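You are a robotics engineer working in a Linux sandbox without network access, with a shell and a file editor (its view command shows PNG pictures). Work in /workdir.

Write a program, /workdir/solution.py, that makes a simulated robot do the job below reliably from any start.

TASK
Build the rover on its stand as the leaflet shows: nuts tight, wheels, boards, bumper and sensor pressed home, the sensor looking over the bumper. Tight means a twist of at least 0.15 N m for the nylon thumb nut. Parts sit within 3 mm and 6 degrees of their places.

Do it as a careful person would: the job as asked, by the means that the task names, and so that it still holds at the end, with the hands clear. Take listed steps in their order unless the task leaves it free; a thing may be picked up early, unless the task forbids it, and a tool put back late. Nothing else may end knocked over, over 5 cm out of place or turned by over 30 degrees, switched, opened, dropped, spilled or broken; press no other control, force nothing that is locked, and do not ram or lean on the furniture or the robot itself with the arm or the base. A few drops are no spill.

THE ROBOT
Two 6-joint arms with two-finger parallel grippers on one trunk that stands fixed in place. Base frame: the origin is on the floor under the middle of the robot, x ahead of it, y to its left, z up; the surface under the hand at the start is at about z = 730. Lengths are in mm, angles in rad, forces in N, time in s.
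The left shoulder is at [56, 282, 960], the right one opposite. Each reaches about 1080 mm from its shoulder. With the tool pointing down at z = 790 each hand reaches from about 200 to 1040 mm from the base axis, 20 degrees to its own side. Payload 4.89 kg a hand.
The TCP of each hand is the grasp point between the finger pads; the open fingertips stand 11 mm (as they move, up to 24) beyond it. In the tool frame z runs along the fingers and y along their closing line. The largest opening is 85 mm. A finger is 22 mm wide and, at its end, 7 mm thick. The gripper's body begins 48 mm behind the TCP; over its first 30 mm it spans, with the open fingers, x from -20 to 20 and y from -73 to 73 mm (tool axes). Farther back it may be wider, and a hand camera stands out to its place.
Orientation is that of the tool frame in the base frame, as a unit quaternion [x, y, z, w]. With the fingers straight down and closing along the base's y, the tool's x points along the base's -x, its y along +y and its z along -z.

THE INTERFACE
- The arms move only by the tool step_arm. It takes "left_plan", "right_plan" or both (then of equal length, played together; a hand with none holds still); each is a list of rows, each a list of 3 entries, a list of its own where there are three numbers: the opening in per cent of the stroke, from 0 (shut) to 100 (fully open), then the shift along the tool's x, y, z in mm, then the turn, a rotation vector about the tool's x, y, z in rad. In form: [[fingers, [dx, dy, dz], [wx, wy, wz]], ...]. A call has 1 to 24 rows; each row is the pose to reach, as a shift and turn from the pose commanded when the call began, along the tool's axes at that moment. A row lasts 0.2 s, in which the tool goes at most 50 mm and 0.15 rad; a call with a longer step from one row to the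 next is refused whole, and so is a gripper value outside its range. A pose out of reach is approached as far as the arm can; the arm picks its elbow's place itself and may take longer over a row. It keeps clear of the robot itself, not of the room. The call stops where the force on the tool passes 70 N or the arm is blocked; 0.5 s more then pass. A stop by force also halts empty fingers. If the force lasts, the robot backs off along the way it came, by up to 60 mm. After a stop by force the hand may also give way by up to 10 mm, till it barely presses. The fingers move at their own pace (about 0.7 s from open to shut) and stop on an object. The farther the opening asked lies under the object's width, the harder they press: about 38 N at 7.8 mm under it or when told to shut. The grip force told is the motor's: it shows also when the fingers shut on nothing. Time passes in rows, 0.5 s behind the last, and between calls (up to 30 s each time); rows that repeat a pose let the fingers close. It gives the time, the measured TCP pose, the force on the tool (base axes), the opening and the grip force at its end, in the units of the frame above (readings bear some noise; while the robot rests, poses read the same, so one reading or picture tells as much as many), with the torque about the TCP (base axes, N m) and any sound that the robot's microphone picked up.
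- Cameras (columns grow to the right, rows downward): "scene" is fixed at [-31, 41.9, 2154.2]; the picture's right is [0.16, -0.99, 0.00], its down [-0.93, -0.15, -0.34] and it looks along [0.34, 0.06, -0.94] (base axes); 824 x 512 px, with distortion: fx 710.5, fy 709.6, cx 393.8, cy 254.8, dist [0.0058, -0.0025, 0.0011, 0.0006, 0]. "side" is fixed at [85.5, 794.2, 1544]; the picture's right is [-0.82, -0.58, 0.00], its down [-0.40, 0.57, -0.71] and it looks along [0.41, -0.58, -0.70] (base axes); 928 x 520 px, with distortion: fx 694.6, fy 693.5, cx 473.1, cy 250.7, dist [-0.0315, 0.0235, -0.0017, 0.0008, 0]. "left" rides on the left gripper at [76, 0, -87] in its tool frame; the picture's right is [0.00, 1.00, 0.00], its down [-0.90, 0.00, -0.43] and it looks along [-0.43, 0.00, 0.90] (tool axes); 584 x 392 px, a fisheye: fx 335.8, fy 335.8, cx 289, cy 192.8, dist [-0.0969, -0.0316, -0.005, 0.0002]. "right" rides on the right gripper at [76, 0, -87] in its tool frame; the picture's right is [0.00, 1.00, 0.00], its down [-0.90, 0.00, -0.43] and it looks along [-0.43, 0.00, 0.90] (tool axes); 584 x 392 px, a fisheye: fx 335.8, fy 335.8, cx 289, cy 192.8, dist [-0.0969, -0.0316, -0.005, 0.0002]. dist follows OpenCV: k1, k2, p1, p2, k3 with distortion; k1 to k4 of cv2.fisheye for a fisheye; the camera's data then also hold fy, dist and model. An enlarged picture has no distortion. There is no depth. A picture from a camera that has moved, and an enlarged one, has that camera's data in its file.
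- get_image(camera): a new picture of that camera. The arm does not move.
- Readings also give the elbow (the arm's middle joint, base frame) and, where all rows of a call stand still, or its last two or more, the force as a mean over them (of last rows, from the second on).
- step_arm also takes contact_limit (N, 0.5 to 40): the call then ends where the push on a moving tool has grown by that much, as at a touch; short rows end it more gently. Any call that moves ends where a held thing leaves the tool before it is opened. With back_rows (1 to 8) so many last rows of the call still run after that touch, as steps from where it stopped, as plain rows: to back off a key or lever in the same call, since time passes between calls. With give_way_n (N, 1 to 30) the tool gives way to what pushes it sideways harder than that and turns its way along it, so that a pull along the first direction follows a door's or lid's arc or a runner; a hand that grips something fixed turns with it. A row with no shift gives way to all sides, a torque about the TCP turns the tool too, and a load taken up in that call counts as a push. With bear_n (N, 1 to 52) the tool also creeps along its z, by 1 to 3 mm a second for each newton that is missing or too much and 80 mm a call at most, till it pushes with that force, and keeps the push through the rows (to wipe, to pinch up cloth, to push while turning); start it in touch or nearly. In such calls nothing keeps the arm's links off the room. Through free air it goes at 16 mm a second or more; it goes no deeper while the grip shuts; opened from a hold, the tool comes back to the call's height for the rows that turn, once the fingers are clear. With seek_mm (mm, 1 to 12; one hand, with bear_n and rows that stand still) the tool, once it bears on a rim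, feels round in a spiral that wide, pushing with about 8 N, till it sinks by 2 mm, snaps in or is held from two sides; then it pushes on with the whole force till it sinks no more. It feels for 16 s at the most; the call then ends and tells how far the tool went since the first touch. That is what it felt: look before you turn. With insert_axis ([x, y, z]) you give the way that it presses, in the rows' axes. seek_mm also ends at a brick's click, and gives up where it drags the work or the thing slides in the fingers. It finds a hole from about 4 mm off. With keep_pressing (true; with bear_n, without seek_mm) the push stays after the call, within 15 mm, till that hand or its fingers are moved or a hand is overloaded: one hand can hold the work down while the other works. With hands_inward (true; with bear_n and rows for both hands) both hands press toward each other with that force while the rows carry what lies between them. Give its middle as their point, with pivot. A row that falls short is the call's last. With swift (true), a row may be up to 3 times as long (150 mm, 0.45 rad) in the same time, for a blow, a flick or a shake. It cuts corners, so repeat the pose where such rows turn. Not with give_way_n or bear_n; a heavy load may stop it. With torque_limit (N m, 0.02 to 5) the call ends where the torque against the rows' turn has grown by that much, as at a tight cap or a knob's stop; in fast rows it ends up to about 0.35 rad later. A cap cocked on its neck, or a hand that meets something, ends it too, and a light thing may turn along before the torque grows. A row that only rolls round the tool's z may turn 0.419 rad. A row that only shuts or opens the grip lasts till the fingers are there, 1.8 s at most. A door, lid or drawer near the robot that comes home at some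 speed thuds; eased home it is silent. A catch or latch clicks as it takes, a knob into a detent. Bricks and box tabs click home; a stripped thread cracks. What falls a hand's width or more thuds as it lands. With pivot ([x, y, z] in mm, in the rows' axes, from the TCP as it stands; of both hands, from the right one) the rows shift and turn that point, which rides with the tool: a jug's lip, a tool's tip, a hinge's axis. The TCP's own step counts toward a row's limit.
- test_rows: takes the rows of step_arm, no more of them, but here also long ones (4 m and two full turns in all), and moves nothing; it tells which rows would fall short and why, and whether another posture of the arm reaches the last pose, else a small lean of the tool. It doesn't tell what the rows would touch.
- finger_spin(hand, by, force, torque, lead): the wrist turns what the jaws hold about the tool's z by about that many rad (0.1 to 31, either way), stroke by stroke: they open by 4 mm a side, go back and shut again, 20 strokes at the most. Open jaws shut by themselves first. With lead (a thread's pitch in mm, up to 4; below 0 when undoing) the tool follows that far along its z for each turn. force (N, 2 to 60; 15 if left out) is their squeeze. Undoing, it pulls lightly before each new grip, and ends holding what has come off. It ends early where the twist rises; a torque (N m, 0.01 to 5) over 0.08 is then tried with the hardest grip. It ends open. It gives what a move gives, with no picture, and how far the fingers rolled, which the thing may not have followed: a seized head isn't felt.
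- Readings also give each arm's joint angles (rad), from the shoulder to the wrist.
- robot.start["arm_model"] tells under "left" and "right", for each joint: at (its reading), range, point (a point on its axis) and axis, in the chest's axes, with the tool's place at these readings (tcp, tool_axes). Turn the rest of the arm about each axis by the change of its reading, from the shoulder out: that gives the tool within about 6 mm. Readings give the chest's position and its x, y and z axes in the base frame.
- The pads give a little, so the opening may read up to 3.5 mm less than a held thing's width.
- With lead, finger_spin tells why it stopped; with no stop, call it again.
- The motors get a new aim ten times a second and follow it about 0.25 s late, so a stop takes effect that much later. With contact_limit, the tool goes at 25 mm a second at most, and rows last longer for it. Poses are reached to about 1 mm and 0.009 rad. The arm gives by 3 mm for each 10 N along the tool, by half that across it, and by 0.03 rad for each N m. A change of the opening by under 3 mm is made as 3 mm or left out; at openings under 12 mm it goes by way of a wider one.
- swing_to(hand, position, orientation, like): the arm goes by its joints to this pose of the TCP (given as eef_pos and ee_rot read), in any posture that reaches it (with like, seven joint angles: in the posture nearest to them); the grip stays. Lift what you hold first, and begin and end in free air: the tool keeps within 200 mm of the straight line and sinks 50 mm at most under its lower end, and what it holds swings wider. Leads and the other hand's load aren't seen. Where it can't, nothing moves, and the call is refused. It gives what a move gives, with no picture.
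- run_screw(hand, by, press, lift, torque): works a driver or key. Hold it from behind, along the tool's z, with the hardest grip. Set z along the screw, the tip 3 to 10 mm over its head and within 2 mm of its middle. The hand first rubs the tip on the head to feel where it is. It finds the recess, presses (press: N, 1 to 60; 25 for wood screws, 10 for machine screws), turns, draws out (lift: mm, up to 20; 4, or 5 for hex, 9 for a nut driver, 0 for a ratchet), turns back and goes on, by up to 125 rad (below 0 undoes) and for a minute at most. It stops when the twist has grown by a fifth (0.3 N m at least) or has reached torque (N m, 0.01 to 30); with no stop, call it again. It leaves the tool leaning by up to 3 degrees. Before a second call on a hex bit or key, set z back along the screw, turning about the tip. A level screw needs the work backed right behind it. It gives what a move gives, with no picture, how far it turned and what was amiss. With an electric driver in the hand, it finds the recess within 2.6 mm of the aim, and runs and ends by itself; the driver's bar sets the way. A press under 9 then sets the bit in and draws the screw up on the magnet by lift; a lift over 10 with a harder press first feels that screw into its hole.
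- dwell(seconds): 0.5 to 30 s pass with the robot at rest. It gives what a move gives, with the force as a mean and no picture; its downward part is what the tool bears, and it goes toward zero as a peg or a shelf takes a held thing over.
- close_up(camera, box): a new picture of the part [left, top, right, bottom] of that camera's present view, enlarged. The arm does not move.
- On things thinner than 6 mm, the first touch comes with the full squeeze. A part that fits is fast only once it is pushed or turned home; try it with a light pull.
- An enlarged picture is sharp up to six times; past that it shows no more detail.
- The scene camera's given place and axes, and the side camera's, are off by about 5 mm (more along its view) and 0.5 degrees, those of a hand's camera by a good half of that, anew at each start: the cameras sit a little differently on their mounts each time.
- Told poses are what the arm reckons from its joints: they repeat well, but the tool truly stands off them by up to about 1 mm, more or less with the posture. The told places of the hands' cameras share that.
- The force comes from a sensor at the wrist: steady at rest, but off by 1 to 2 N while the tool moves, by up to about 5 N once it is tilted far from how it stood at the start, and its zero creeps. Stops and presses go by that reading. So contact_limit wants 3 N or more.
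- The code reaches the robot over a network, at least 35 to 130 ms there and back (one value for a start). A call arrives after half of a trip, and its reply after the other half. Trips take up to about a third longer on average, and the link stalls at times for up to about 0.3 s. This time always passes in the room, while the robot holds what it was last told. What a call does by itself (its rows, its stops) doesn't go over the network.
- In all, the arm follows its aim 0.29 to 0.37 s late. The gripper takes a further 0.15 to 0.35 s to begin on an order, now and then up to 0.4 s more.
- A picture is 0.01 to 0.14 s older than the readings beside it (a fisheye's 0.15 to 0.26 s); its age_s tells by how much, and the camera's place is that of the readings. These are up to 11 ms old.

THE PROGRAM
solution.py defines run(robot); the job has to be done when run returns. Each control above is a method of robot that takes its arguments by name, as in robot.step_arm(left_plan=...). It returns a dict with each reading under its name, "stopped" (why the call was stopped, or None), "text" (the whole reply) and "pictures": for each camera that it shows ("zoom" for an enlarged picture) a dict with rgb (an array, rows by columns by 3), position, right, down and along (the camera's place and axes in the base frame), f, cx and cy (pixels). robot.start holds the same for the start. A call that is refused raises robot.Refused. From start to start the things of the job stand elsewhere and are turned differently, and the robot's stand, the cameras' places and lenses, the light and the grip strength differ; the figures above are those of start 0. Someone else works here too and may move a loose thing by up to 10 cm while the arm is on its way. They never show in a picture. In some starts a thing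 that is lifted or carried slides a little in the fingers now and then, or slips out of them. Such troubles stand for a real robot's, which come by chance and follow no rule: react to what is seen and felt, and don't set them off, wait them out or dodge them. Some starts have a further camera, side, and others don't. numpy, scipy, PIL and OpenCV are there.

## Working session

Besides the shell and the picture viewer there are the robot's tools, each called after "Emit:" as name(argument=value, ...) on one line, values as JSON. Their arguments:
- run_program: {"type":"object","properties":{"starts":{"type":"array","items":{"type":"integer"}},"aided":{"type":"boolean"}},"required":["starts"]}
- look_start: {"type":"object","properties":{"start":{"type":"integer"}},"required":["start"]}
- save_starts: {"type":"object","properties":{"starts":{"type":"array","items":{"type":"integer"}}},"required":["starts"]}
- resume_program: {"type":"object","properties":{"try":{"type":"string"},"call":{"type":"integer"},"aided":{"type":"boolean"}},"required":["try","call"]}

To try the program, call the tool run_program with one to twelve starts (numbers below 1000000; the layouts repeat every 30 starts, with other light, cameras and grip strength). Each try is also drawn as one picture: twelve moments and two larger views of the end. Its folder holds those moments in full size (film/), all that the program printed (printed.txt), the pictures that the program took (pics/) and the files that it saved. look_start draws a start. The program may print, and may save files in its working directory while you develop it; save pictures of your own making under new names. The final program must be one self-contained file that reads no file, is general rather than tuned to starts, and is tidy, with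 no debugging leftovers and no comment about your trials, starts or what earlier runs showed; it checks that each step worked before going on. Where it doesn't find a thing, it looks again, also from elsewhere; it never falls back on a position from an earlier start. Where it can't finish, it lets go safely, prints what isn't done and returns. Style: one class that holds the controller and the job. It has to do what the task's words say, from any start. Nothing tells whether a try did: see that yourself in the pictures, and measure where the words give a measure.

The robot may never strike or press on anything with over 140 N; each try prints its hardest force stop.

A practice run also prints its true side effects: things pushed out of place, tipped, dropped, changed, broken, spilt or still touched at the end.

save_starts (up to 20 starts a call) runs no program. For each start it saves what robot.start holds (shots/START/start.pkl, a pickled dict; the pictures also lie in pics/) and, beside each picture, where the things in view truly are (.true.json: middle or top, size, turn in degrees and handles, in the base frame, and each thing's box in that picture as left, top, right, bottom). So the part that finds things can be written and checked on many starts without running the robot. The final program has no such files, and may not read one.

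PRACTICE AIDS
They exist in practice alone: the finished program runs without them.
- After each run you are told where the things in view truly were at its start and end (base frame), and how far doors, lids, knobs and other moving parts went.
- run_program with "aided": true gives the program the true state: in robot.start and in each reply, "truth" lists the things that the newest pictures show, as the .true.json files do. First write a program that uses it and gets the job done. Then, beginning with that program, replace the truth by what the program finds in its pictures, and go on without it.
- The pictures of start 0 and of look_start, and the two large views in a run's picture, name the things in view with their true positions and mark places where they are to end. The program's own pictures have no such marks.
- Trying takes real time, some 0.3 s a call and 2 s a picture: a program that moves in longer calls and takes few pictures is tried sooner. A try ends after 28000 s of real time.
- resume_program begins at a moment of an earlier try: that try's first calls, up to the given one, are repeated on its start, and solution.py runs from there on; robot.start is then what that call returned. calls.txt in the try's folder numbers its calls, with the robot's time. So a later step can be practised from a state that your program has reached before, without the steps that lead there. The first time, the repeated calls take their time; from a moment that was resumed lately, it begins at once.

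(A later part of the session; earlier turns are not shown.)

```bash
cd /workdir; cat src/e_arm.py src/f_grasp.py src/g_arms.py
```

```text
# ---------------------------------------------------------------- arm, gripper and hand camera

SIDES = {"left": 1, "right": -1}
DOWN = np.diag([-1.0, 1.0, -1.0])
SHOULDER = np.array([60.0, 420.0, 960.0])
UPPER_ARM, FOREARM, WRIST_ASIDE, WRIST_LINK, HAND_LENGTH = 425.0, 392.2, 134.0, 100.0, 242.0
JOINT_LIMITS = np.array([(-2.9, 2.9), (-1.6, 1.9), (0.3, 2.7), (-1.1, 4.7), (0.35, 2.8), (-2.98, 2.98)])
STROKE, LEAST_GAP = 85.2, 2.0


def posture(side, poses):
    """For tool poses: how far the joints stay from their limits (rad), the wrist's roll and its joints' places."""
    mirror = np.array([1, SIDES[side], 1])
    x, z = poses[:, :3, 0] * mirror, poses[:, :3, 2] * mirror
    wrist = poses[:, :3, 3] * mirror - HAND_LENGTH * z - SHOULDER
    out = np.hypot(wrist[:, 0], wrist[:, 1])
    heading = np.arctan2(wrist[:, 1], wrist[:, 0]) + np.arcsin(WRIST_ASIDE / np.maximum(out, 200))
    ahead = np.c_[np.cos(heading), np.sin(heading), 0 * out]
    aside = np.cross(EZ, ahead)
    pitch = np.arctan2(-z[:, 2], -np.sum(z * ahead, 1))
    link = np.sin(pitch)[:, None] * ahead - np.cos(pitch)[:, None] * EZ
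    knuckle = wrist - WRIST_LINK * link
    far, high = np.sum(knuckle * ahead, 1), knuckle[:, 2]
    bend = np.clip((far ** 2 + high ** 2 - UPPER_ARM ** 2 - FOREARM ** 2) / (2 * UPPER_ARM * FOREARM), -1, 1)
    elbow = np.arccos(bend)
    lean = np.arctan2(far, high) - np.arctan2(FOREARM * np.sin(elbow), UPPER_ARM + FOREARM * bend)
    roll = np.arctan2(np.sum(np.cross(link, x) * z, 1), -np.sum(link * x, 1))
    angles = np.c_[-heading, lean, elbow, lean + elbow + pitch - np.pi / 2, np.arccos(-np.sum(z * aside, 1)), roll]
    margin = np.c_[angles - JOINT_LIMITS[:, 0], JOINT_LIMITS[:, 1] - angles, (out - 270) / 200,
                   (wrist[:, 0] - 150) / 200].min(1)
    places = np.stack([wrist, knuckle, knuckle + WRIST_ASIDE * aside], 1) + SHOULDER
    return Record(margin=margin, roll=roll * SIDES[side], places=places * mirror)


def route(side, start, end, shares):
    """Poses along a straight move, the wrist rolling the way that stays inside its range."""
    swing = Rotation.from_matrix(aligning(start[:3, 2], end[:3, 2])).as_rotvec()
    swung = Rotation.from_rotvec(swing).as_matrix() @ start[:3, :3]
    roll = math.atan2(end[:3, 0] @ swung[:, 1], end[:3, 0] @ swung[:, 0])
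    first, last = posture(side, np.array([start, end])).roll
    roll += 2 * np.pi * round((first - last - roll) / (2 * np.pi))
    shares = np.asarray(shares, float)[:, None]
    poses = np.tile(np.eye(4), (len(shares), 1, 1))
    poses[:, :3, :3] = (Rotation.from_rotvec(shares * swing).as_matrix() @ start[:3, :3]
                        @ Rotation.from_rotvec(shares * roll * EZ).as_matrix())
    poses[:, :3, 3] = start[:3, 3] + shares * (end[:3, 3] - start[:3, 3])
    return poses, np.hypot(np.linalg.norm(swing), roll)


def fingertip(opening):
    """How far the fingertips stand beyond the TCP."""
    return math.sqrt(57.5 ** 2 - (37 - (STROKE - opening) / 2) ** 2) - 33


def finger_prisms(opening, gap=0.0, more=0.0):
    """The two fingers' ends in the tool frame: the room they sweep in opening by `gap` a side, grown by `more`."""
    tip, inner, outer = fingertip(opening) + more, opening / 2 - more, opening / 2 + gap + more
    prisms = []
    for s in (1, -1):
        back = np.array([(inner + 2, tip - 7), (outer + 11, tip - 7), (outer + 13.5, tip - 12),
                         (outer + 13.5, tip - 40), (inner + 2, tip - 40)])
        prisms += [block("black", span(11 + more), (s * inner, s * (outer + 6.7)), (tip - 39, tip), 5, 1),
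                   prism("black", back * (s, 1), span(7 + more), 0)]
    return prisms


def palm_prisms(opening):
    """The rest of the hand in the tool frame: links, body and camera."""
    tip, half = fingertip(opening), opening / 2
    prisms = [block("black", span(33), span(42), (-102, -58), 20), disc("black", (0, 0), 40, (-200, -100)),
              block("black", (-56, -35), span(18), (-122, -83)), block("black", (64, 100), span(20), (-118, -82)),
              block("black", (35, 70), span(10), (-135, -105))]
    for s in (1, -1):
        knuckle = [(half, tip - 38), (half + 14, tip - 38), (half + 32, tip - 48), (half + 32, tip - 57), (half, tip - 52)]
        inner = [(half - 1, tip - 40), (half + 13, tip - 40), (22, -94), (4, -90)]
        outer = [(half + 18, tip - 50), (half + 32, tip - 50), (0.28 * half + 58, -105), (0.28 * half + 40, -105)]
        prisms += [prism("black", np.array(outline) * (s, 1), span(wide), 0)
                   for outline, wide in ((knuckle, 14), (inner, 20), (outer, 14))]
    return prisms


@functools.cache
def gripper(opening):
    """The hand as a solid that hides things from its camera."""
    return solid(finger_prisms(opening, more=0.8) + palm_prisms(opening), 100)


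@functools.cache
def gripper_points(opening):
    """Points on the fingers, closely spaced, and on the rest of the hand."""
    fingers, palm = surface(finger_prisms(opening, LEAST_GAP), 3), surface(palm_prisms(opening + 2 * LEAST_GAP), 11)
    return fingers.astype(np.float32), palm.astype(np.float32)


def lens_pixel(lens, direction):
    """Where a direction in a fisheye camera's own axes shows in its picture."""
    off = math.atan2(math.hypot(*direction[:2]), direction[2])
    radius = off * np.polyval(np.r_[lens["dist"][::-1], 1], off ** 2)
    return np.array([lens["cx"], lens["cy"]]) + lens["f"] * radius * direction[:2] / (math.hypot(*direction[:2]) + 1e-9)


def camera_pose(picture):
    axes = np.column_stack([picture["right"], picture["down"], picture["along"]])
    return frame(picture["position"], Rotation.from_matrix(axes).as_matrix())
# ---------------------------------------------------------------- grasps and room for the hand

MAP_CORNER, MAP_SIZE = np.array([200, -800]), np.array([950, 1600])
STEEPEST = 62.0


def insecurity(held, aside, tip, mass):
    """How poor a hold is, from the points of the face that the pads cover (mm, across and along the fingers)."""
    middle = held.mean(0)
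    spread = np.sqrt(held.var(0).sum())
    bite = tip - held[:, 1].min()
    return (0.5 * np.log(250 / min(len(held), 250)) + 0.5 * np.log(8 / min(spread, 8)) + np.log(7 / min(bite, 7))
            + np.linalg.norm((middle - mass) * [1, 0.3]) / 20 + abs(middle[0] - aside) / 15)


def grasps(part):
    """All fair ways to hold a kind of part: tool poses in its frame, widths, and how insecure each is."""
    if part.grasps is None:
        skin, found = surface(part.body.prisms, 2), []
        for way, ((axis, *limits), degrees) in enumerate(itertools.product(part.holds, range(0, 360, 15))):
            low, high = np.array(limits).T
            middle, width, y = (low + high) / 2, high[axis] - low[axis], np.eye(3)[axis]
            z = turn(y, degrees) @ np.roll(y, 1)
            axes = np.column_stack([np.cross(y, z), y, z])
            grid = [[0] if i == axis else np.linspace(-half, half, int(2 * half) + 1)
                    for i, half in enumerate(high - middle)]
            face, mass = np.array(list(itertools.product(*grid))) @ axes[:, ::2], (part.body.middle - middle) @ axes[:, ::2]
            body = (skin - middle) @ axes
            for aside in [0] if part.round else (0, -5, 5, -10, 10, -16, 16, -22, 22):
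                off = np.abs(body[:, 0] - aside)
                under = face[np.abs(face[:, 0] - aside) < 10]
                if len(under) < 20:
                    continue
                deepest = min(body[(off < 12.5) & (np.abs(body[:, 1]) > width / 2 + 1), 2].min(initial=np.inf) - 1,
                              body[off < 22, 2].min() + 36, under[:, 1].max() + 8)
                for tip in np.arange(under[:, 1].min() + 2.5, deepest, 1.5):
                    held = under[under[:, 1] < tip - 0.4]
                    if len(held) > 15:
                        tool = frame(middle + axes @ [aside, 0, tip - fingertip(width)], axes)
                        cost = insecurity(held, aside, tip, mass) + width / 150
                        found += [(tool, width, cost, 2 * way), (tool @ frame(axes=turn(EZ, 180)), width, cost, 2 * way + 1)]
        tools, widths, costs, ways = map(np.array, zip(*found))
        fair = costs < costs.min() + (3.5 if part is BUMPER else 1.5)
        part.grasps = Record(tools=tools[fair], widths=widths[fair], costs=costs[fair] - costs.min(), ways=ways[fair])
    return part.grasps


def shortlist(part, awkwardness):
    """A few of the possible grasps from each direction: the best one and two that reach less deep or less straight."""
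    options = grasps(part)
    order = np.argsort(options.costs + awkwardness)[:np.isfinite(awkwardness).sum()]
    groups = [order[options.ways[order] == way] for way in np.unique(options.ways[order])]
    return np.unique([group[int(share * len(group))] for group in groups for share in (0, 0.2, 0.6)]).astype(int)


def raise_map(heights, body, pose):
    """Enter a body's top into a map of heights, one cell a millimetre."""
    corners = place(pose, body.hull)
    low = np.clip(np.floor(corners[:, :2].min(0)).astype(int) - MAP_CORNER, 0, MAP_SIZE - 1)
    high = np.clip(np.ceil(corners[:, :2].max(0)).astype(int) - MAP_CORNER, 0, MAP_SIZE - 1) + 1
    cells = np.stack(np.meshgrid(*map(np.arange, low, high), [0], indexing="ij"), -1).reshape(-1, 3)
    eye, back = np.r_[corners[:, :2].mean(0), 5e4], inverse(pose)
    points = cells + np.r_[MAP_CORNER, corners[:, 2].mean()]
    reach = cast(body, place(back, eye), place(back, points))[0]
    top = eye[2] + (points[:, 2] - eye[2]) * reach
    patch = heights[low[0]:high[0], low[1]:high[1]]
    patch[:] = np.maximum(patch, top.reshape(patch.shape))


def widened(heights, by):
    shape = cv2.MORPH_ELLIPSE if 1 < by < 10 else cv2.MORPH_RECT
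    return cv2.dilate(heights, cv2.getStructuringElement(shape, (2 * by + 1, 2 * by + 1)))


def headroom(heights, points):
    """For each set of points, the least height of any of them over the map."""
    cells = np.clip((points[..., :2] - (MAP_CORNER - 0.5).astype(np.float32)).astype(np.int32), 0, MAP_SIZE - 1)
    return (points[..., 2] - heights[cells[..., 0], cells[..., 1]]).min(-1)


def cloud_headroom(heights, tools, cloud):
    """The headroom of points of the tool frame, at each tool pose."""
    chunks = np.array_split(tools.astype(np.float32), len(tools) // 100 + 1)
    return np.concatenate([headroom(heights, cloud @ c[:, :3, :3].transpose(0, 2, 1) + c[:, None, :3, 3])
                           for c in chunks])


def strain(side, relief, tools, widths):
    """How awkward each tool pose is (infinite if it can't be taken), and the room beside the fingers there."""
    reach = posture(side, tools)
    costs = np.where((reach.margin > 0) & (tools[:, 2, 2] < -np.cos(np.radians(STEEPEST))),
                     2.5 * np.maximum(0, 0.4 - reach.margin), np.inf)
    costs[headroom(relief[60], reach.places) < 65] = np.inf
    rooms = np.zeros(len(tools))
    for width in np.unique(widths):
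        fingers, palm = gripper_points(round(width))
        left = np.flatnonzero(np.isfinite(costs) & (widths == width))
        left = left[cloud_headroom(relief[1], tools[left], fingers[fingers[:, 2] > fingertip(width) - 1]) > 1]
        for room, above in ((1, 1.0), (2, 1.5), (4, 2.0)):
            left = left[cloud_headroom(relief[max(4, 2 * room)], tools[left], palm) > 6]
            left = left[cloud_headroom(relief[room], tools[left], fingers) > above]
            rooms[left] = room
    return costs + np.array([np.inf, 1.0, 0.35, 0, 0])[rooms.astype(int)], rooms


def way_up(tool):
    """The direction nearest to the vertical in which open fingers slide past what is between them."""
    return unit(EZ - tool[2, 1] * tool[:3, 1])


def untwisted(part, pose, like):
    """The pose of a round part, turned about its own axis to come nearest to another pose."""
    return frame(pose[:3, 3], aligning(like[:3, 2], pose[:3, 2]) @ like[:3, :3]) if part.round else pose
# ---------------------------------------------------------------- the job

SEEN, TABLE_RIM = 0.45, 60
LOOK_HEIGHT, HOVER, TOUCH_DENT = 400.0, 40.0, 0.3
GIVE = 0.15  # mm that the arm yields to each newton across the tool; along it, twice that
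NUT_TORQUE, NUT_PITCH, NUT_GRIP_HEIGHT = 0.23, 1.0, 10.5
MOST_TROUBLES = 10


class Trouble(Exception):
    """Something didn't go as planned; the step may be tried again."""


class GivingUp(Exception):
    """The job can't be finished."""


def thing_at(part, pose):
    return Record(part=part, pose=pose, match=0.0, fitted=False, stays=False, views=[])


def slot(part, host, origin, depth, lean, axes=np.eye(3), early=0.0):
    """A place on the rover, in the frame of the part that takes it.

    The part goes in against that frame's z, `depth` mm deep; the hand may lean by `lean` degrees from that way.
    Where the fingers can't follow all the way, they let go `early` mm before it is home.
    """
    return Record(part=part, host=host, pose=frame(origin, axes), depth=depth, lean=lean, early=early,
                  snaps=part in (WHEEL, CONTROLLER, RECEIVER, DRIVER, SENSOR, BUMPER), thing=None)


def leaflet_steps(chassis):
    """The places of the parts, step by step as the leaflet shows them."""
    base = Record(thing=chassis)
    motors = [slot(MOTOR, base, (43 * s, 36 * t, 11), 10, 46, np.column_stack([s * EX, -s * t * EZ, t * EY]))
              for s in (1, -1) for t in (1, -1)]
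    deck = slot(DECK, base, (0, 0, 26.3), 11.7, 16)
    servo = slot(SERVO, deck, (40, 0, 0), 13, 31, turn(EZ, -90))
    return [[slot(BATTERY, base, (0, 0, 0), 6.2, 31)],
            motors,
            [slot(WHEEL, motor, (21, 0, 23.2), 9.5, 46) for motor in motors],
            [deck],
            [slot(NUT, deck, (72 * s, 0, 0), 9.2, 1) for s in (1, -1)],
            [slot(CONTROLLER, deck, (-4, 0, 0), 8.2, 16, turn(EZ, 90))],
            [slot(RECEIVER, deck, (-47, 31, 0), 8.2, 16, turn(EZ, 180))],
            [slot(DRIVER, deck, (-45, -30, 0), 8.2, 16, turn(EZ, 180))],
            [servo],
            [slot(SENSOR, servo, (0, 0, 27.6), 7.1, 31, turn(EZ, 90))],
            [slot(BUMPER, base, (97, 0, 0), 9, 31, early=9.2)]]


def goal_of(spot):
    return spot.host.thing.pose @ spot.pose


def push_of(spot):
    return -spot.host.thing.pose[:3, 2]


class RoverBuilder:
    """Drives the two arms and their cameras, and builds the rover."""

    def __init__(self, robot):
        self.robot, self.told, self.heard = robot, dict(robot.start), ""
        self.bench, self.chassis, self.things, self.steps, self.maps = None, None, [], [], {}
        self.lost, self.false_leads, self.rover_in_doubt, self.upset, self.troubles = None, [], False, False, 0
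        self.hands = {}
        for side in SIDES:
            hand = Record(side=side, lens=robot.start["pictures"][side], offset=np.zeros(3), eye=np.eye(4),
                          gain=np.ones(3, np.float32), fingers=100.0, load=None, grip=None, width=0.0, way_in=None,
                          idle_force=np.zeros(3))
            hand.aim = self.tool(hand)
            hand.mount = inverse(hand.aim) @ camera_pose(hand.lens)
            self.hands[side] = hand

    # ------------------------------------------------------------ moving the arms

    def ask(self, control, **arguments):
        reply = getattr(self.robot, control)(**arguments)
        self.told.update(reply)
        self.heard += reply.get("heard") or ""
        return reply

    def tool(self, hand):
        axes = Rotation.from_quat(self.told[hand.side + "_ee_rot"]).as_matrix()
        return frame(self.told[hand.side + "_eef_pos"] + hand.offset, axes)

    def opening(self, hand):
        return self.told[hand.side + "_opening"]

    def holds(self, hand):
        """Whether the hand still has a load; one that has gone is noted as lost."""
        if hand.load and abs(self.opening(hand) - hand.width) > 0.4 * hand.width:
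            self.lost = hand.load.part, place(self.tool(hand) @ hand.grip, hand.load.part.body.middle)
            hand.load = None
        return hand.load is not None

    def play(self, hand, poses, **options):
        """One call that takes the tool through these poses; gives why it was stopped, if it was."""
        rows = [[hand.fingers, step[:3, 3].tolist(), Rotation.from_matrix(step[:3, :3]).as_rotvec().tolist()]
                for step in inverse(hand.aim) @ np.array(poses)]
        reply = self.ask("step_arm", **{hand.side + "_plan": rows}, **options)
        astray = apart(poses[-1], self.tool(hand)) > np.array([5, 3])
        hand.aim = self.tool(hand) if reply["stopped"] or "bear_n" in options or astray.any() else poses[-1]
        if reply["stopped"] and "as much as was asked" not in reply["stopped"] or astray.any() and not options: trace("STOP", str(reply["stopped"])[:110], np.array(apart(poses[-1], self.tool(hand))))  #dev
        if hand.load and "left the tool" in (reply["stopped"] or ""):
            self.ask("dwell", seconds=1.5)
            if not self.holds(hand):
                raise Trouble(f"the {self.lost[0].name} slipped out of the fingers")
        return reply["stopped"]

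    def glide(self, hand, target, stride=46.0, **options):
        """A straight move that starts and ends gently; gives why it was stopped, if it was."""
        start = hand.aim
        rows = max(apart(start, target)[0] / stride, route(hand.side, start, target, [1])[1] / 0.135)
        legs = int(rows // 19) + 1
        count = int(np.ceil(rows / legs)) + 2 + (rows > 0.3)
        pace = np.minimum(3, np.minimum(np.arange(count), np.arange(count)[::-1]) + 1)
        for leg in range(legs):
            stopped = self.play(hand, route(hand.side, start, target, (leg + np.cumsum(pace) / pace.sum()) / legs)[0],
                                **options)
            if stopped:
                return stopped
        return None

    def move(self, hand, *targets, **options):
        for target in targets:
            if max(apart(hand.aim, target)) > 0.05:
                stopped = self.glide(hand, target, **options)
                if stopped:
                    raise Trouble(f"the {hand.side} arm was stopped ({stopped})")

    def settle(self, hand):
        """Wait till the arm is at rest."""
        self.ask("dwell", seconds=0.5)
        if np.any(apart(hand.aim, self.tool(hand)) > np.array([1.2, 0.7])):
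            hand.aim = self.tool(hand)

    def set_fingers(self, hand, opening):
        hand.fingers = float(np.clip(100 * opening / STROKE, 0, 100))
        self.play(hand, [hand.aim] * 2)

    def lift_needed(self, hand, path):
        """How far a path of tool poses has to be raised to pass well over everything."""
        relief = self.relief()
        cloud = np.vstack([*gripper_points(round(self.opening(hand))), *gripper_points(round(hand.fingers * STROKE / 100))])
        if hand.load:
            cloud = np.vstack([cloud, place(hand.grip, surface(hand.load.part.body.prisms, 6))])
        return max(12 - cloud_headroom(relief[8], path, cloud[::2].astype(np.float32)).min(),
                   70 - headroom(relief[60], posture(hand.side, path).places).min())

    def has_room(self, hand, tool):
        """Whether the hand, as far open as it is, can stand at this pose without touching anything."""
        cloud = np.vstack([surface(finger_prisms(self.opening(hand), more=-0.5), 3), gripper_points(round(self.opening(hand)))[1]])
        return headroom(self.relief()[0], place(tool, cloud)) > 0 and posture(hand.side, tool[None]).margin[0] > -0.15

    def other(self, hand):
        return self.hands["left" if hand.side == "right" else "right"]

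    def travel(self, hand, target, alone=True):
        """Take the hand to a pose over all that stands on the table; if `alone`, the other arm makes way first."""
        def through(*poses):
            return np.vstack([route(hand.side, a, b, np.linspace(0, 1, 25 + int(apart(a, b)[0] / 10)))[0]
                              for a, b in zip(poses, poses[1:])])

        def raised(pose, z):
            return shifted(pose, EZ * max(0, z - pose[2, 3]))

        if alone:
            self.park(self.other(hand))
        between = frame((hand.aim[:3, 3] + target[:3, 3]) / 2, DOWN)
        for stops in ([hand.aim, target], [hand.aim, between, target]):
            if self.lift_needed(hand, through(*stops)) > 0:
                height = self.lift_needed(hand, through(*[shifted(p, -EZ * p[2, 3]) for p in stops]))
                stops = [hand.aim] + [raised(p, height) for p in stops] + [target]
            if posture(hand.side, through(*stops)).margin.min() > -0.05:
                break
        self.move(hand, *stops[1:])

    def park(self, hand):
        """Draw an arm back to its own side."""
        rest = frame((430, 480 * SIDES[hand.side], TABLE + LOOK_HEIGHT), DOWN)
        if apart(hand.aim, rest)[0] > 20:
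            height = max(hand.aim[2, 3], TABLE + 200)
            if self.bench is not None:
                path = route(hand.side, hand.aim, rest, np.linspace(0, 1, 80))[0]
                path[:, 2, 3] = 0
                height = max(hand.aim[2, 3], self.lift_needed(hand, path))
            self.move(hand, shifted(hand.aim, EZ * (height - hand.aim[2, 3])),
                      shifted(rest, EZ * max(0, height - rest[2, 3])), rest)
```

```bash
cd /workdir; cat src/h_look.py src/i_scan.py
```

```text
    # ------------------------------------------------------------ looking

    def look(self, hand, point, half):
        """An enlarged picture from the hand's camera, `half` mm to each side of a point."""
        tool = self.tool(hand)
        local = place(inverse(tool @ hand.eye @ hand.mount), point)
        left, right = (lens_pixel(hand.lens, (local + EX * side * half) / local[2]) for side in (-1, 1))
        rows, columns = hand.lens["rgb"].shape[:2]
        row = int(np.clip((left[1] + right[1]) / 2, 8, rows - 8))
        box = [int(np.clip(left[0], 0, columns - 40)), row - 8, int(np.clip(right[0], 40, columns)), row + 8]
        picture = self.ask("close_up", camera=hand.side, box=box)["pictures"]["zoom"]
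        view = Record(rgb=picture["rgb"], f=picture["f"], centre=np.array([picture["cx"], picture["cy"]]), tool=tool,
                      pose=tool @ hand.eye @ inverse(tool) @ shifted(camera_pose(picture), hand.offset),
                      smooth=cv2.GaussianBlur(picture["rgb"], (0, 0), 0.8).astype(np.float32),
                      own=[(gripper(round(self.opening(h))), self.tool(h)) for h in self.hands.values()],
                      gain=hand.gain)
        view.shades = shade_of(view)
        return view

    def go_to_see(self, hand, point, toward, distance, yaws=range(0, 360, 30)):
        """Bring the camera to look at a point from this direction, or from as near to it as there is room."""
        clear_of_fingers = turn(EY, -12) @ EZ
        for farther, upright in ((0, 0), (50, 0), (0, 1), (80, 1), (200, 4)):
            way = unit(unit(toward) + upright * EZ)
            axes = [aligning(axes @ clear_of_fingers, -way) @ axes for axes in (turn(EZ, a) @ DOWN for a in yaws)]
            tools = np.array([frame(point + (distance + farther) * way - a @ hand.mount[:3, 3], a) for a in axes])
            costs = strain(hand.side, self.relief(), tools, np.full(len(tools), STROKE))[0]
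            costs += [apart(tool, hand.aim)[1] / 200 + apart(tool, frame(axes=DOWN))[1] / 200 for tool in tools]
            for i in np.argsort(costs)[:min(4, np.isfinite(costs).sum())]:
                if self.lift_needed(hand, tools[i:i + 1]) < -10:
                    hand.fingers = hand.fingers if hand.load else 100.0
                    self.travel(hand, tools[i])
                    return self.settle(hand)
        raise Trouble(f"the {hand.side} camera can't be brought over {np.round(point)}")

    def find_mat(self, hand, y):
        """A first guess at the chassis's pose, from the green mat seen from high up; None if it doesn't show whole."""
        self.move(hand, frame((600, y, TABLE + LOOK_HEIGHT + 20), DOWN))
        self.settle(hand)
        view = self.look(hand, place(self.tool(hand) @ hand.mount, (0, -120, 400)), 430)
        mask = cv2.morphologyEx(mat_pixels(view).astype(np.uint8), cv2.MORPH_OPEN, np.ones((5, 5)))
        _, labels, stats, _ = cv2.connectedComponentsWithStats(mask)
        areas = stats[1:, cv2.CC_STAT_AREA]
        pixels = np.argwhere(np.isin(labels, 1 + np.flatnonzero(areas > 0.2 * areas.max(initial=0))))[:, ::-1]
        if len(pixels) < 1000:
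            return None
        points = on_level(view, pixels, TABLE + MAT_THICKNESS)[:, :2]
        middle, size, degrees = cv2.minAreaRect(points.astype(np.float32))
        trace("mat", np.round(middle), np.round(size), degrees)  #dev
        if np.any(np.abs(np.sort(size) - (MAT_HIGH - MAT_LOW)) > 45):
            return None
        yaw = (degrees + 90 * (size[0] > size[1]) + 90) % 180 + 90
        return frame((*middle, TABLE + MAT_THICKNESS + STAND_HEIGHT), turn(EZ, yaw)) @ frame((*-(MAT_LOW + MAT_HIGH) / 2, 0))

    def adjust_camera(self, hand, views, pose, reaches, spread=FREE, height=None):
        """Correct the camera's mounting, and the views, so that all show the chassis at one pose; gives that pose."""
        sightings = [fit(CHASSIS.body, pose, [view], reaches, spread=spread) for view in views]
        shares = np.array([edge_share(CHASSIS.body, seen, [view]) for seen, view in zip(sightings, views)])
        if shares.max() < 0.4:
            raise Trouble("the chassis doesn't show where the mat has it")
        eye, pose = hand_eye([view.tool for view in views], sightings, (shares / shares.max()) ** 4, height)
        trace("cal", shares, show(np.eye(4), eye), pose[:3, 3], np.array([apart(pose, v.tool @ eye @ inverse(v.tool) @ s)[0] for v, s in zip(views, sightings)]))  #dev
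        hand.eye = eye @ hand.eye
        for view in views:
            view.pose = view.tool @ eye @ inverse(view.tool) @ view.pose
        return pose

    def calibrate(self, hand):
        """Learn how the hand's camera sits, from views of the chassis and a touch on it; gives the chassis's pose."""
        side, body, views = SIDES[hand.side], CHASSIS.body, []
        for (x, y), distance, yaw in (((-0.2, 0.1), 340, 0), ((-0.1, -0.45), 270, 60), ((-0.3, 0.3), 260, 130),
                                      ((-0.55, 0), 270, 0), ((0, 0.6), 270, -60), ((0.25, 0.1), 280, -130)):
            self.go_to_see(hand, self.bench[:3, 3], (x, side * y, 1), distance, side * (yaw + np.array([0, -20, 20])))
            views.append(self.look(hand, self.bench[:3, 3], 145))
        mat = np.vstack([view.smooth[mat_pixels(view)][::9] for view in views])
        hand.gain = (PAINTS["mat"][:3] / np.median(mat, 0)).astype(np.float32)
        starts = [fit(body, self.bench @ frame((x, y, 0)), views[:1], (5, 3, 2, 1), spread=LEVEL)
                  for x in (-9, 0, 9) for y in (-9, 0, 9)]
        pose = max(starts, key=lambda start: edge_share(body, start, views[:1]))
        for reaches in ((5, 4, 3, 2, 1.5, 1), (4, 3, 2, 1.5, 1), (2, 1.5, 1, 0.7)):
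            pose = self.adjust_camera(hand, views, pose, reaches, LEVEL)
        pose = self.adjust_camera(hand, views, pose, (1.5, 1, 0.7, 0.5))

        tips = frame(pose[:3, 3] + EZ * fingertip(0), pose[:3, :3] @ turn(EZ, 180) @ DOWN)
        hand.fingers = 0.0
        self.travel(hand, shifted(tips, 50 * EZ))
        self.move(hand, shifted(tips, 5 * EZ))
        if not self.glide(hand, shifted(tips, -6 * EZ), 1.5, contact_limit=4):
            raise Trouble("the fingers didn't meet the chassis")
        self.settle(hand)
        height = self.tool(hand)[2, 3] - fingertip(0) + TOUCH_DENT
        self.move(hand, shifted(tips, 50 * EZ))
        return self.adjust_camera(hand, views, pose, (0.7, 0.5), height=height)

    def sweep(self, hand, shift=(0, 0), toward=(-0.2, 0, 1)):
        """Pictures that cover the half of the mat on this hand's side, and the table around it."""
        views = []
        for y in (115, 345):
            middle = place(self.bench, ((MAT_LOW + MAT_HIGH)[0] / 2 + shift[0], -SIDES[hand.side] * (y + shift[1]), -STAND_HEIGHT))
            self.go_to_see(hand, middle, toward, 440, [0])
            views += [self.look(hand, middle + x * EX, 170) for x in (-100, 100)]
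        return views

    def locate(self):
        """Find the mat, and by it the chassis."""
        left, right = self.hands["left"], self.hands["right"]
        for hand in (left, right):
            self.move(hand, shifted(hand.aim, EZ * (TABLE + LOOK_HEIGHT - hand.aim[2, 3])))
        self.park(right)
        for y in (20, -60, 100):
            self.bench = self.find_mat(left, y + 9 * self.troubles)
            if self.bench is not None:
                self.chassis = thing_at(CHASSIS, self.bench)
                self.chassis.fitted, self.things = True, [self.chassis]
                return
        raise Trouble("the mat wasn't found")

    def survey(self):
        """Calibrate both cameras on the chassis, and find the loose parts."""
        left, right = self.hands["left"], self.hands["right"]
        self.bench = self.chassis.pose = self.calibrate(left)
        views = self.sweep(left)
        disagreement = self.bench[:3, 3] - self.calibrate(right)[:3, 3]
        right.offset, right.aim = right.offset + disagreement, shifted(right.aim, disagreement)
        self.scan(views + self.sweep(right))
        self.steps = leaflet_steps(self.chassis)

    def take_stock(self):
        """Look again, from elsewhere, if any part is missing, so that no hand runs into one unseen."""
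        for hand in reversed(self.hands.values()):
            if any(self.missing(part) for part in LOOSE):
                self.scan(self.sweep(hand, (30, 30), (-0.45, 0.2 * SIDES[hand.side], 1)))
        trace("stock", [(p.name, self.missing(p)) for p in LOOSE if self.missing(p)], [(t.part.name[:3], round(float(t.match), 2)) for t in self.things if t.match < 0.6])  #dev

    def landmark(self):
        """The largest part of the rover that shows from above."""
        return [thing for thing in self.things if thing.fitted and thing.part in (CHASSIS, DECK)][-1]

    def sight_rover(self, views, host=None, more=()):
        """Find the rover anew from close by, and on it the part that is to take the next one."""
        mark = self.landmark()
        others = self.bodies(but=mark) + list(more)
        pose = fit(mark.part.body, mark.pose, views, (4, 2.5, 1.5, 1, 0.7, 0.5), others, ON_STAND)
        trace("rover", edge_share(mark.part.body, pose, views, others), show(mark.pose, pose))  #dev
        self.rover_in_doubt = edge_share(mark.part.body, pose, views, others) < 0.8 * SEEN
        if self.rover_in_doubt:
            raise Trouble("the rover isn't where it was")
        self.shift_rover(pose)
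        if host is not None and host is not mark:
            pose = fit(host.part.body, host.pose, views, (1, 0.7, 0.5, 0.4), self.bodies(but=host) + list(more), ON_ROVER)
            trace("host", edge_share(host.part.body, pose, views, self.bodies(host) + list(more)), show(host.pose, pose))  #dev
            host.pose = pose

    def shift_rover(self, pose):
        """Note that the landmark stands at this pose, and all that is fitted with it."""
        change = pose @ inverse(self.landmark().pose)
        for thing in self.things:
            if thing.fitted:
                thing.pose = change @ thing.pose

    def find_rover(self, hand):
        """Seek the rover from high up, in case it has been pushed."""
        mark = self.landmark()
        part, middle = mark.part, middle_of(mark)
        self.go_to_see(hand, middle, (-0.2, 0, 1), 400)
        view = self.look(hand, middle, 240)
        attitudes = np.array([turn(EZ, yaw) @ mark.pose[:3, :3] for yaw in range(-32, 33, 4)])
        poses = [mark.pose] + [pose for x, y in itertools.product(range(-90, 91, 45), repeat=2) for pose in
                               search(part, view, np.r_[middle[:2] + (x, y), lowest(part, mark.pose)], attitudes, 1)]
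        poses = [fit(part.body, pose, [view], (5, 4, 3, 2, 1.5, 1), spread=RESTING) for pose in poses]
        self.shift_rover(max(poses, key=lambda pose: edge_share(part.body, pose, [view], within=1)))
        self.go_to_see(hand, middle_of(mark), (-0.2, 0, 1), 280)
        self.sight_rover([self.look(hand, middle_of(mark), 135)])
    # ------------------------------------------------------------ keeping track of the loose parts

    def ground(self, points):
        """The height of the mat or the table under these points."""
        local = place(inverse(self.bench), points)[..., :2]
        on_mat = np.all((local > MAT_LOW) & (local < MAT_HIGH), -1)
        return self.bench[2, 3] - STAND_HEIGHT - MAT_THICKNESS * ~on_mat

    def bodies(self, but=None):
        """All that is known to stand on the table, as solids with their poses."""
        return [(LEAFLET, self.bench)] + [(t.part.body, t.pose) for t in self.things if t is not but]

    def relief(self, but=None):
        """Maps of the heights of all that stands on the table, widened by various margins."""
        bodies = self.bodies(but)
        key = b"".join(pose.tobytes() for _, pose in bodies)
        if key not in self.maps:
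            heights = np.full(MAP_SIZE, self.bench[2, 3] - STAND_HEIGHT - MAT_THICKNESS, np.float32)
            for body, pose in bodies + [(MAT, self.bench)]:
                raise_map(heights, body, pose)
            self.maps = dict(list(self.maps.items())[-1:])
            self.maps[key] = {by: widened(heights, by) for by in (0, 1, 2, 4, 8, 60)}
        return self.maps[key]

    def slopes_at(self, part, spot):
        """The directions in which a part at this spot may lean down from an edge of the mat."""
        local = place(inverse(self.bench), spot)
        return [sign * self.bench[:3, axis] for axis in (0, 1) for sign, edge in ((-1, MAT_LOW), (1, MAT_HIGH))
                if -9 < sign * (local[axis] - edge[axis]) < part.body.radius + 9]

    def attitudes(self, part, spot, any_way):
        """The ways a part may lie at a spot."""
        yaws = [turn(EZ, a) for a in np.arange(0, 360, 7.5)]
        slopes = self.slopes_at(part, spot)
        if part.round:
            ups = list(sphere(200)) if slopes or any_way else [yaw[:, 0] for yaw in yaws]
            return np.array([aligning(EZ, up) for up in [EZ, -EZ] + ups])
        if any_way:
            return np.array([yaw @ aligning(up, EZ) for up in sphere(70) for yaw in yaws[::2]])
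        return np.array([yaw @ rest for rest in part.rests for yaw in yaws]
                        + [turn(np.cross(EZ, slope), lean) @ yaw
                           for slope in slopes for lean in (14, 28, 42, 56) for yaw in yaws])

    def refit(self, thing, views, reaches=(2.5, 1.5, 1, 0.7)):
        """Fit a loose thing to the pictures, resting flat if it seems to; gives how well it matches."""
        part, others = thing.part, self.bodies(but=thing)
        pose = fit(part.body, thing.pose, views, reaches, others, LYING)
        options = [(match(part, pose, views, others), pose)]
        flat, lean = levelled(part, pose)
        if lean < 25 and lowest(part, flat) < self.bench[2, 3] - STAND_HEIGHT + 9:
            middle = place(flat, part.body.middle)
            sight = middle - views[0].pose[:3, 3]
            flat = shifted(flat, sight / sight[2] * (self.ground(middle) - lowest(part, flat)))
            flat = fit(part.body, flat, views, (1.5, 1, 0.7), others, RESTING)
            likelier = 0.03 if self.slopes_at(part, middle) else 0.1
            options.append((match(part, flat, views, others) * (1 + likelier + 0.03 * (flat[2, 2] > 0.9)), flat))
        thing.match, thing.pose = max(options, key=lambda option: option[0])
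        return thing.match

    def sightings(self, part, view, margin, any_way):
        """All parts of a kind that one picture shows on ground that is not yet accounted for."""
        rows, columns = np.indices(view.shades.shape)
        mat = self.bench[2, 3] - STAND_HEIGHT
        local = place(inverse(self.bench), on_level(view, np.dstack([columns, rows])[::4, ::4], mat))[..., :2]
        near = np.all((local > MAT_LOW - margin) & (local < MAT_HIGH + [TABLE_RIM, margin]), -1)
        allowed = cv2.resize(near.astype(np.uint8), view.shades.shape[::-1]) > 0
        allowed &= ~covered(view, [(body, pose) for body, pose in self.bodies() + view.own])
        found = []
        for pixel in seeds(part, view, allowed, view.f / (view.pose[2, 3] - mat)):
            spot = on_level(view, pixel, self.ground(on_level(view, pixel, mat + 10)))
            tries = [thing_at(part, pose) for pose in search(part, view, spot, self.attitudes(part, spot, any_way))]
            tries = [t for t in tries if in_view(view, place(t.pose, part.body.hull), 0).mean() > 0.85]
            if tries:
                best = max(tries, key=lambda thing: self.refit(thing, [view]))
                doubts = sum(kind is part and np.linalg.norm(point - middle_of(best)) < 15 for kind, point in self.false_leads)
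                if best.match > SEEN + 0.06 * doubts:
                    found.append(best)
        return found

    def missing(self, part):
        held = sum(hand.load is not None and hand.load.part is part for hand in self.hands.values())
        return part.count - held - sum(thing.part is part for thing in self.things)

    def scan(self, views, margin=110, tumbled=()):
        """Search the pictures for the parts whose places are not known; the `tumbled` ones may lie any way."""
        for part in LOOSE:
            if self.missing(part):
                found = [thing for view in views for thing in self.sightings(part, view, margin, part in tumbled)]
                for thing in sorted(found, key=lambda thing: -thing.match):
                    if self.missing(part) and not any(overlap(thing, other) for other in self.things):
                        self.things.append(thing)

    def forget(self, thing):
        self.things = [other for other in self.things if other is not thing]

    def knows(self, thing):
        return any(other is thing for other in self.things)

    def review(self, views):
        """Check the loose things that these pictures should show, and seek those that aren't where they were."""
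        for thing in [thing for thing in self.things if not thing.fitted]:
            points, others = place(thing.pose, thing.part.body.hull), self.bodies(but=thing)
            showing = [view for view in views if in_view(view, points).all()
                       and hidden(view, points, others + view.own).mean() < 0.3]
            if showing:
                check = thing_at(thing.part, thing.pose)
                self.forget(thing)
                if self.refit(check, showing[:1]) > 0.8 * SEEN:
                    if apart(check.pose, thing.pose)[0] > 3:
                        thing.pose, thing.views = check.pose, []
                    self.things.append(thing)
                else: trace("gone", thing.part.name, check.match)  #dev
        self.scan(views)

    def nearer_hand(self, point):
        return self.hands["left" if point[1] > self.bench[1, 3] else "right"]

    def inspect(self, thing, hand):
        """Look closely at a loose thing and at what lies around it; from two sides unless it plainly lies flat."""
        part, middle = thing.part, middle_of(thing)
        self.go_to_see(hand, middle, (-0.25, 0, 1), 290)
        self.review([self.look(hand, middle, 150)])
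        if not self.knows(thing):
            raise Trouble(f"the {part.name} has been moved")
        thing.views, middle = [], middle_of(thing)
        if part in (NUT, SERVO) or self.slopes_at(part, middle) or levelled(part, thing.pose)[1] > 2:
            across = thing.pose[:3, 1] if part is SERVO and abs(thing.pose[2, 1]) < 0.7 else EY
            for side in (1, -1):
                self.go_to_see(hand, middle, EZ - 0.1 * EX + 0.45 * side * unit(across * [1, 1, 0]), 210)
                thing.views.append(self.look(hand, middle, part.body.radius + 22))
            self.reconsider(thing)

    def reconsider(self, thing):
        """Fit a thing to its close views afresh, in each attitude that one of them suggests."""
        part, views, middle = thing.part, thing.views, middle_of(thing)
        self.forget(thing)
        spot = np.r_[middle[:2], self.ground(middle)]
        pivot = frame(part.body.middle)
        poses = [thing.pose] + [thing.pose @ pivot @ frame(axes=turn(axis, 180)) @ inverse(pivot) for axis in (EX, EZ)]
        for view in views:
            poses += search(part, view, on_level(view, project(view, middle), spot[2]), self.attitudes(part, spot, False), 3)
        tries = [thing_at(part, pose) for pose in poses]
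        best = max(tries, key=lambda guess: self.refit(guess, views, (4, 3, 2, 1.5, 1, 0.7, 0.5)))
        trace("reconsider", part.name, np.array([t.match for t in tries]), show(thing.pose, best.pose), "tilt", angle(best.pose[:3, 2], EZ))  #dev
        if best.match < SEEN:
            self.false_leads.append((part, middle))
            raise Trouble(f"what looked like the {part.name} is something else")
        thing.pose, thing.match = best.pose, best.match
        self.things.append(thing)

    def seek(self, part):
        """Go over the table again, each time from elsewhere, till a loose part of this kind is known."""
        if self.lost:
            (kind, point), self.lost = self.lost, None
            hand = self.nearer_hand(point)
            point = np.r_[point[:2], self.ground(point)]
            for toward in ((-0.2, 0, 1), (-0.1, 0.45 * SIDES[hand.side], 1)):
                if self.missing(kind):
                    self.go_to_see(hand, point, toward, 330)
                    views = [self.look(hand, point, 150)]
                    self.review(views)
                    self.scan(views, 300, [kind])
        for shift, toward, any_way in (((0, 0), (-0.2, 0, 1), False), ((40, 60), (-0.4, 0.25, 1), True),
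                                       ((-20, -90), (0, -0.25, 1), True), ((20, 170), (-0.3, 0, 1), True)):
            for hand in sorted(self.hands.values(), key=lambda hand: -hand.aim[0, 3]):
                if self.loose(part):
                    return
                views = self.sweep(hand, shift, toward)
                self.review(views)
                if any_way and not self.loose(part):
                    self.scan(views, 300, [part])
        if not self.loose(part):
            raise GivingUp(f"the {part.name} is nowhere to be seen")

    def loose(self, part):
        return [thing for thing in self.things if thing.part is part and not thing.fitted]
```

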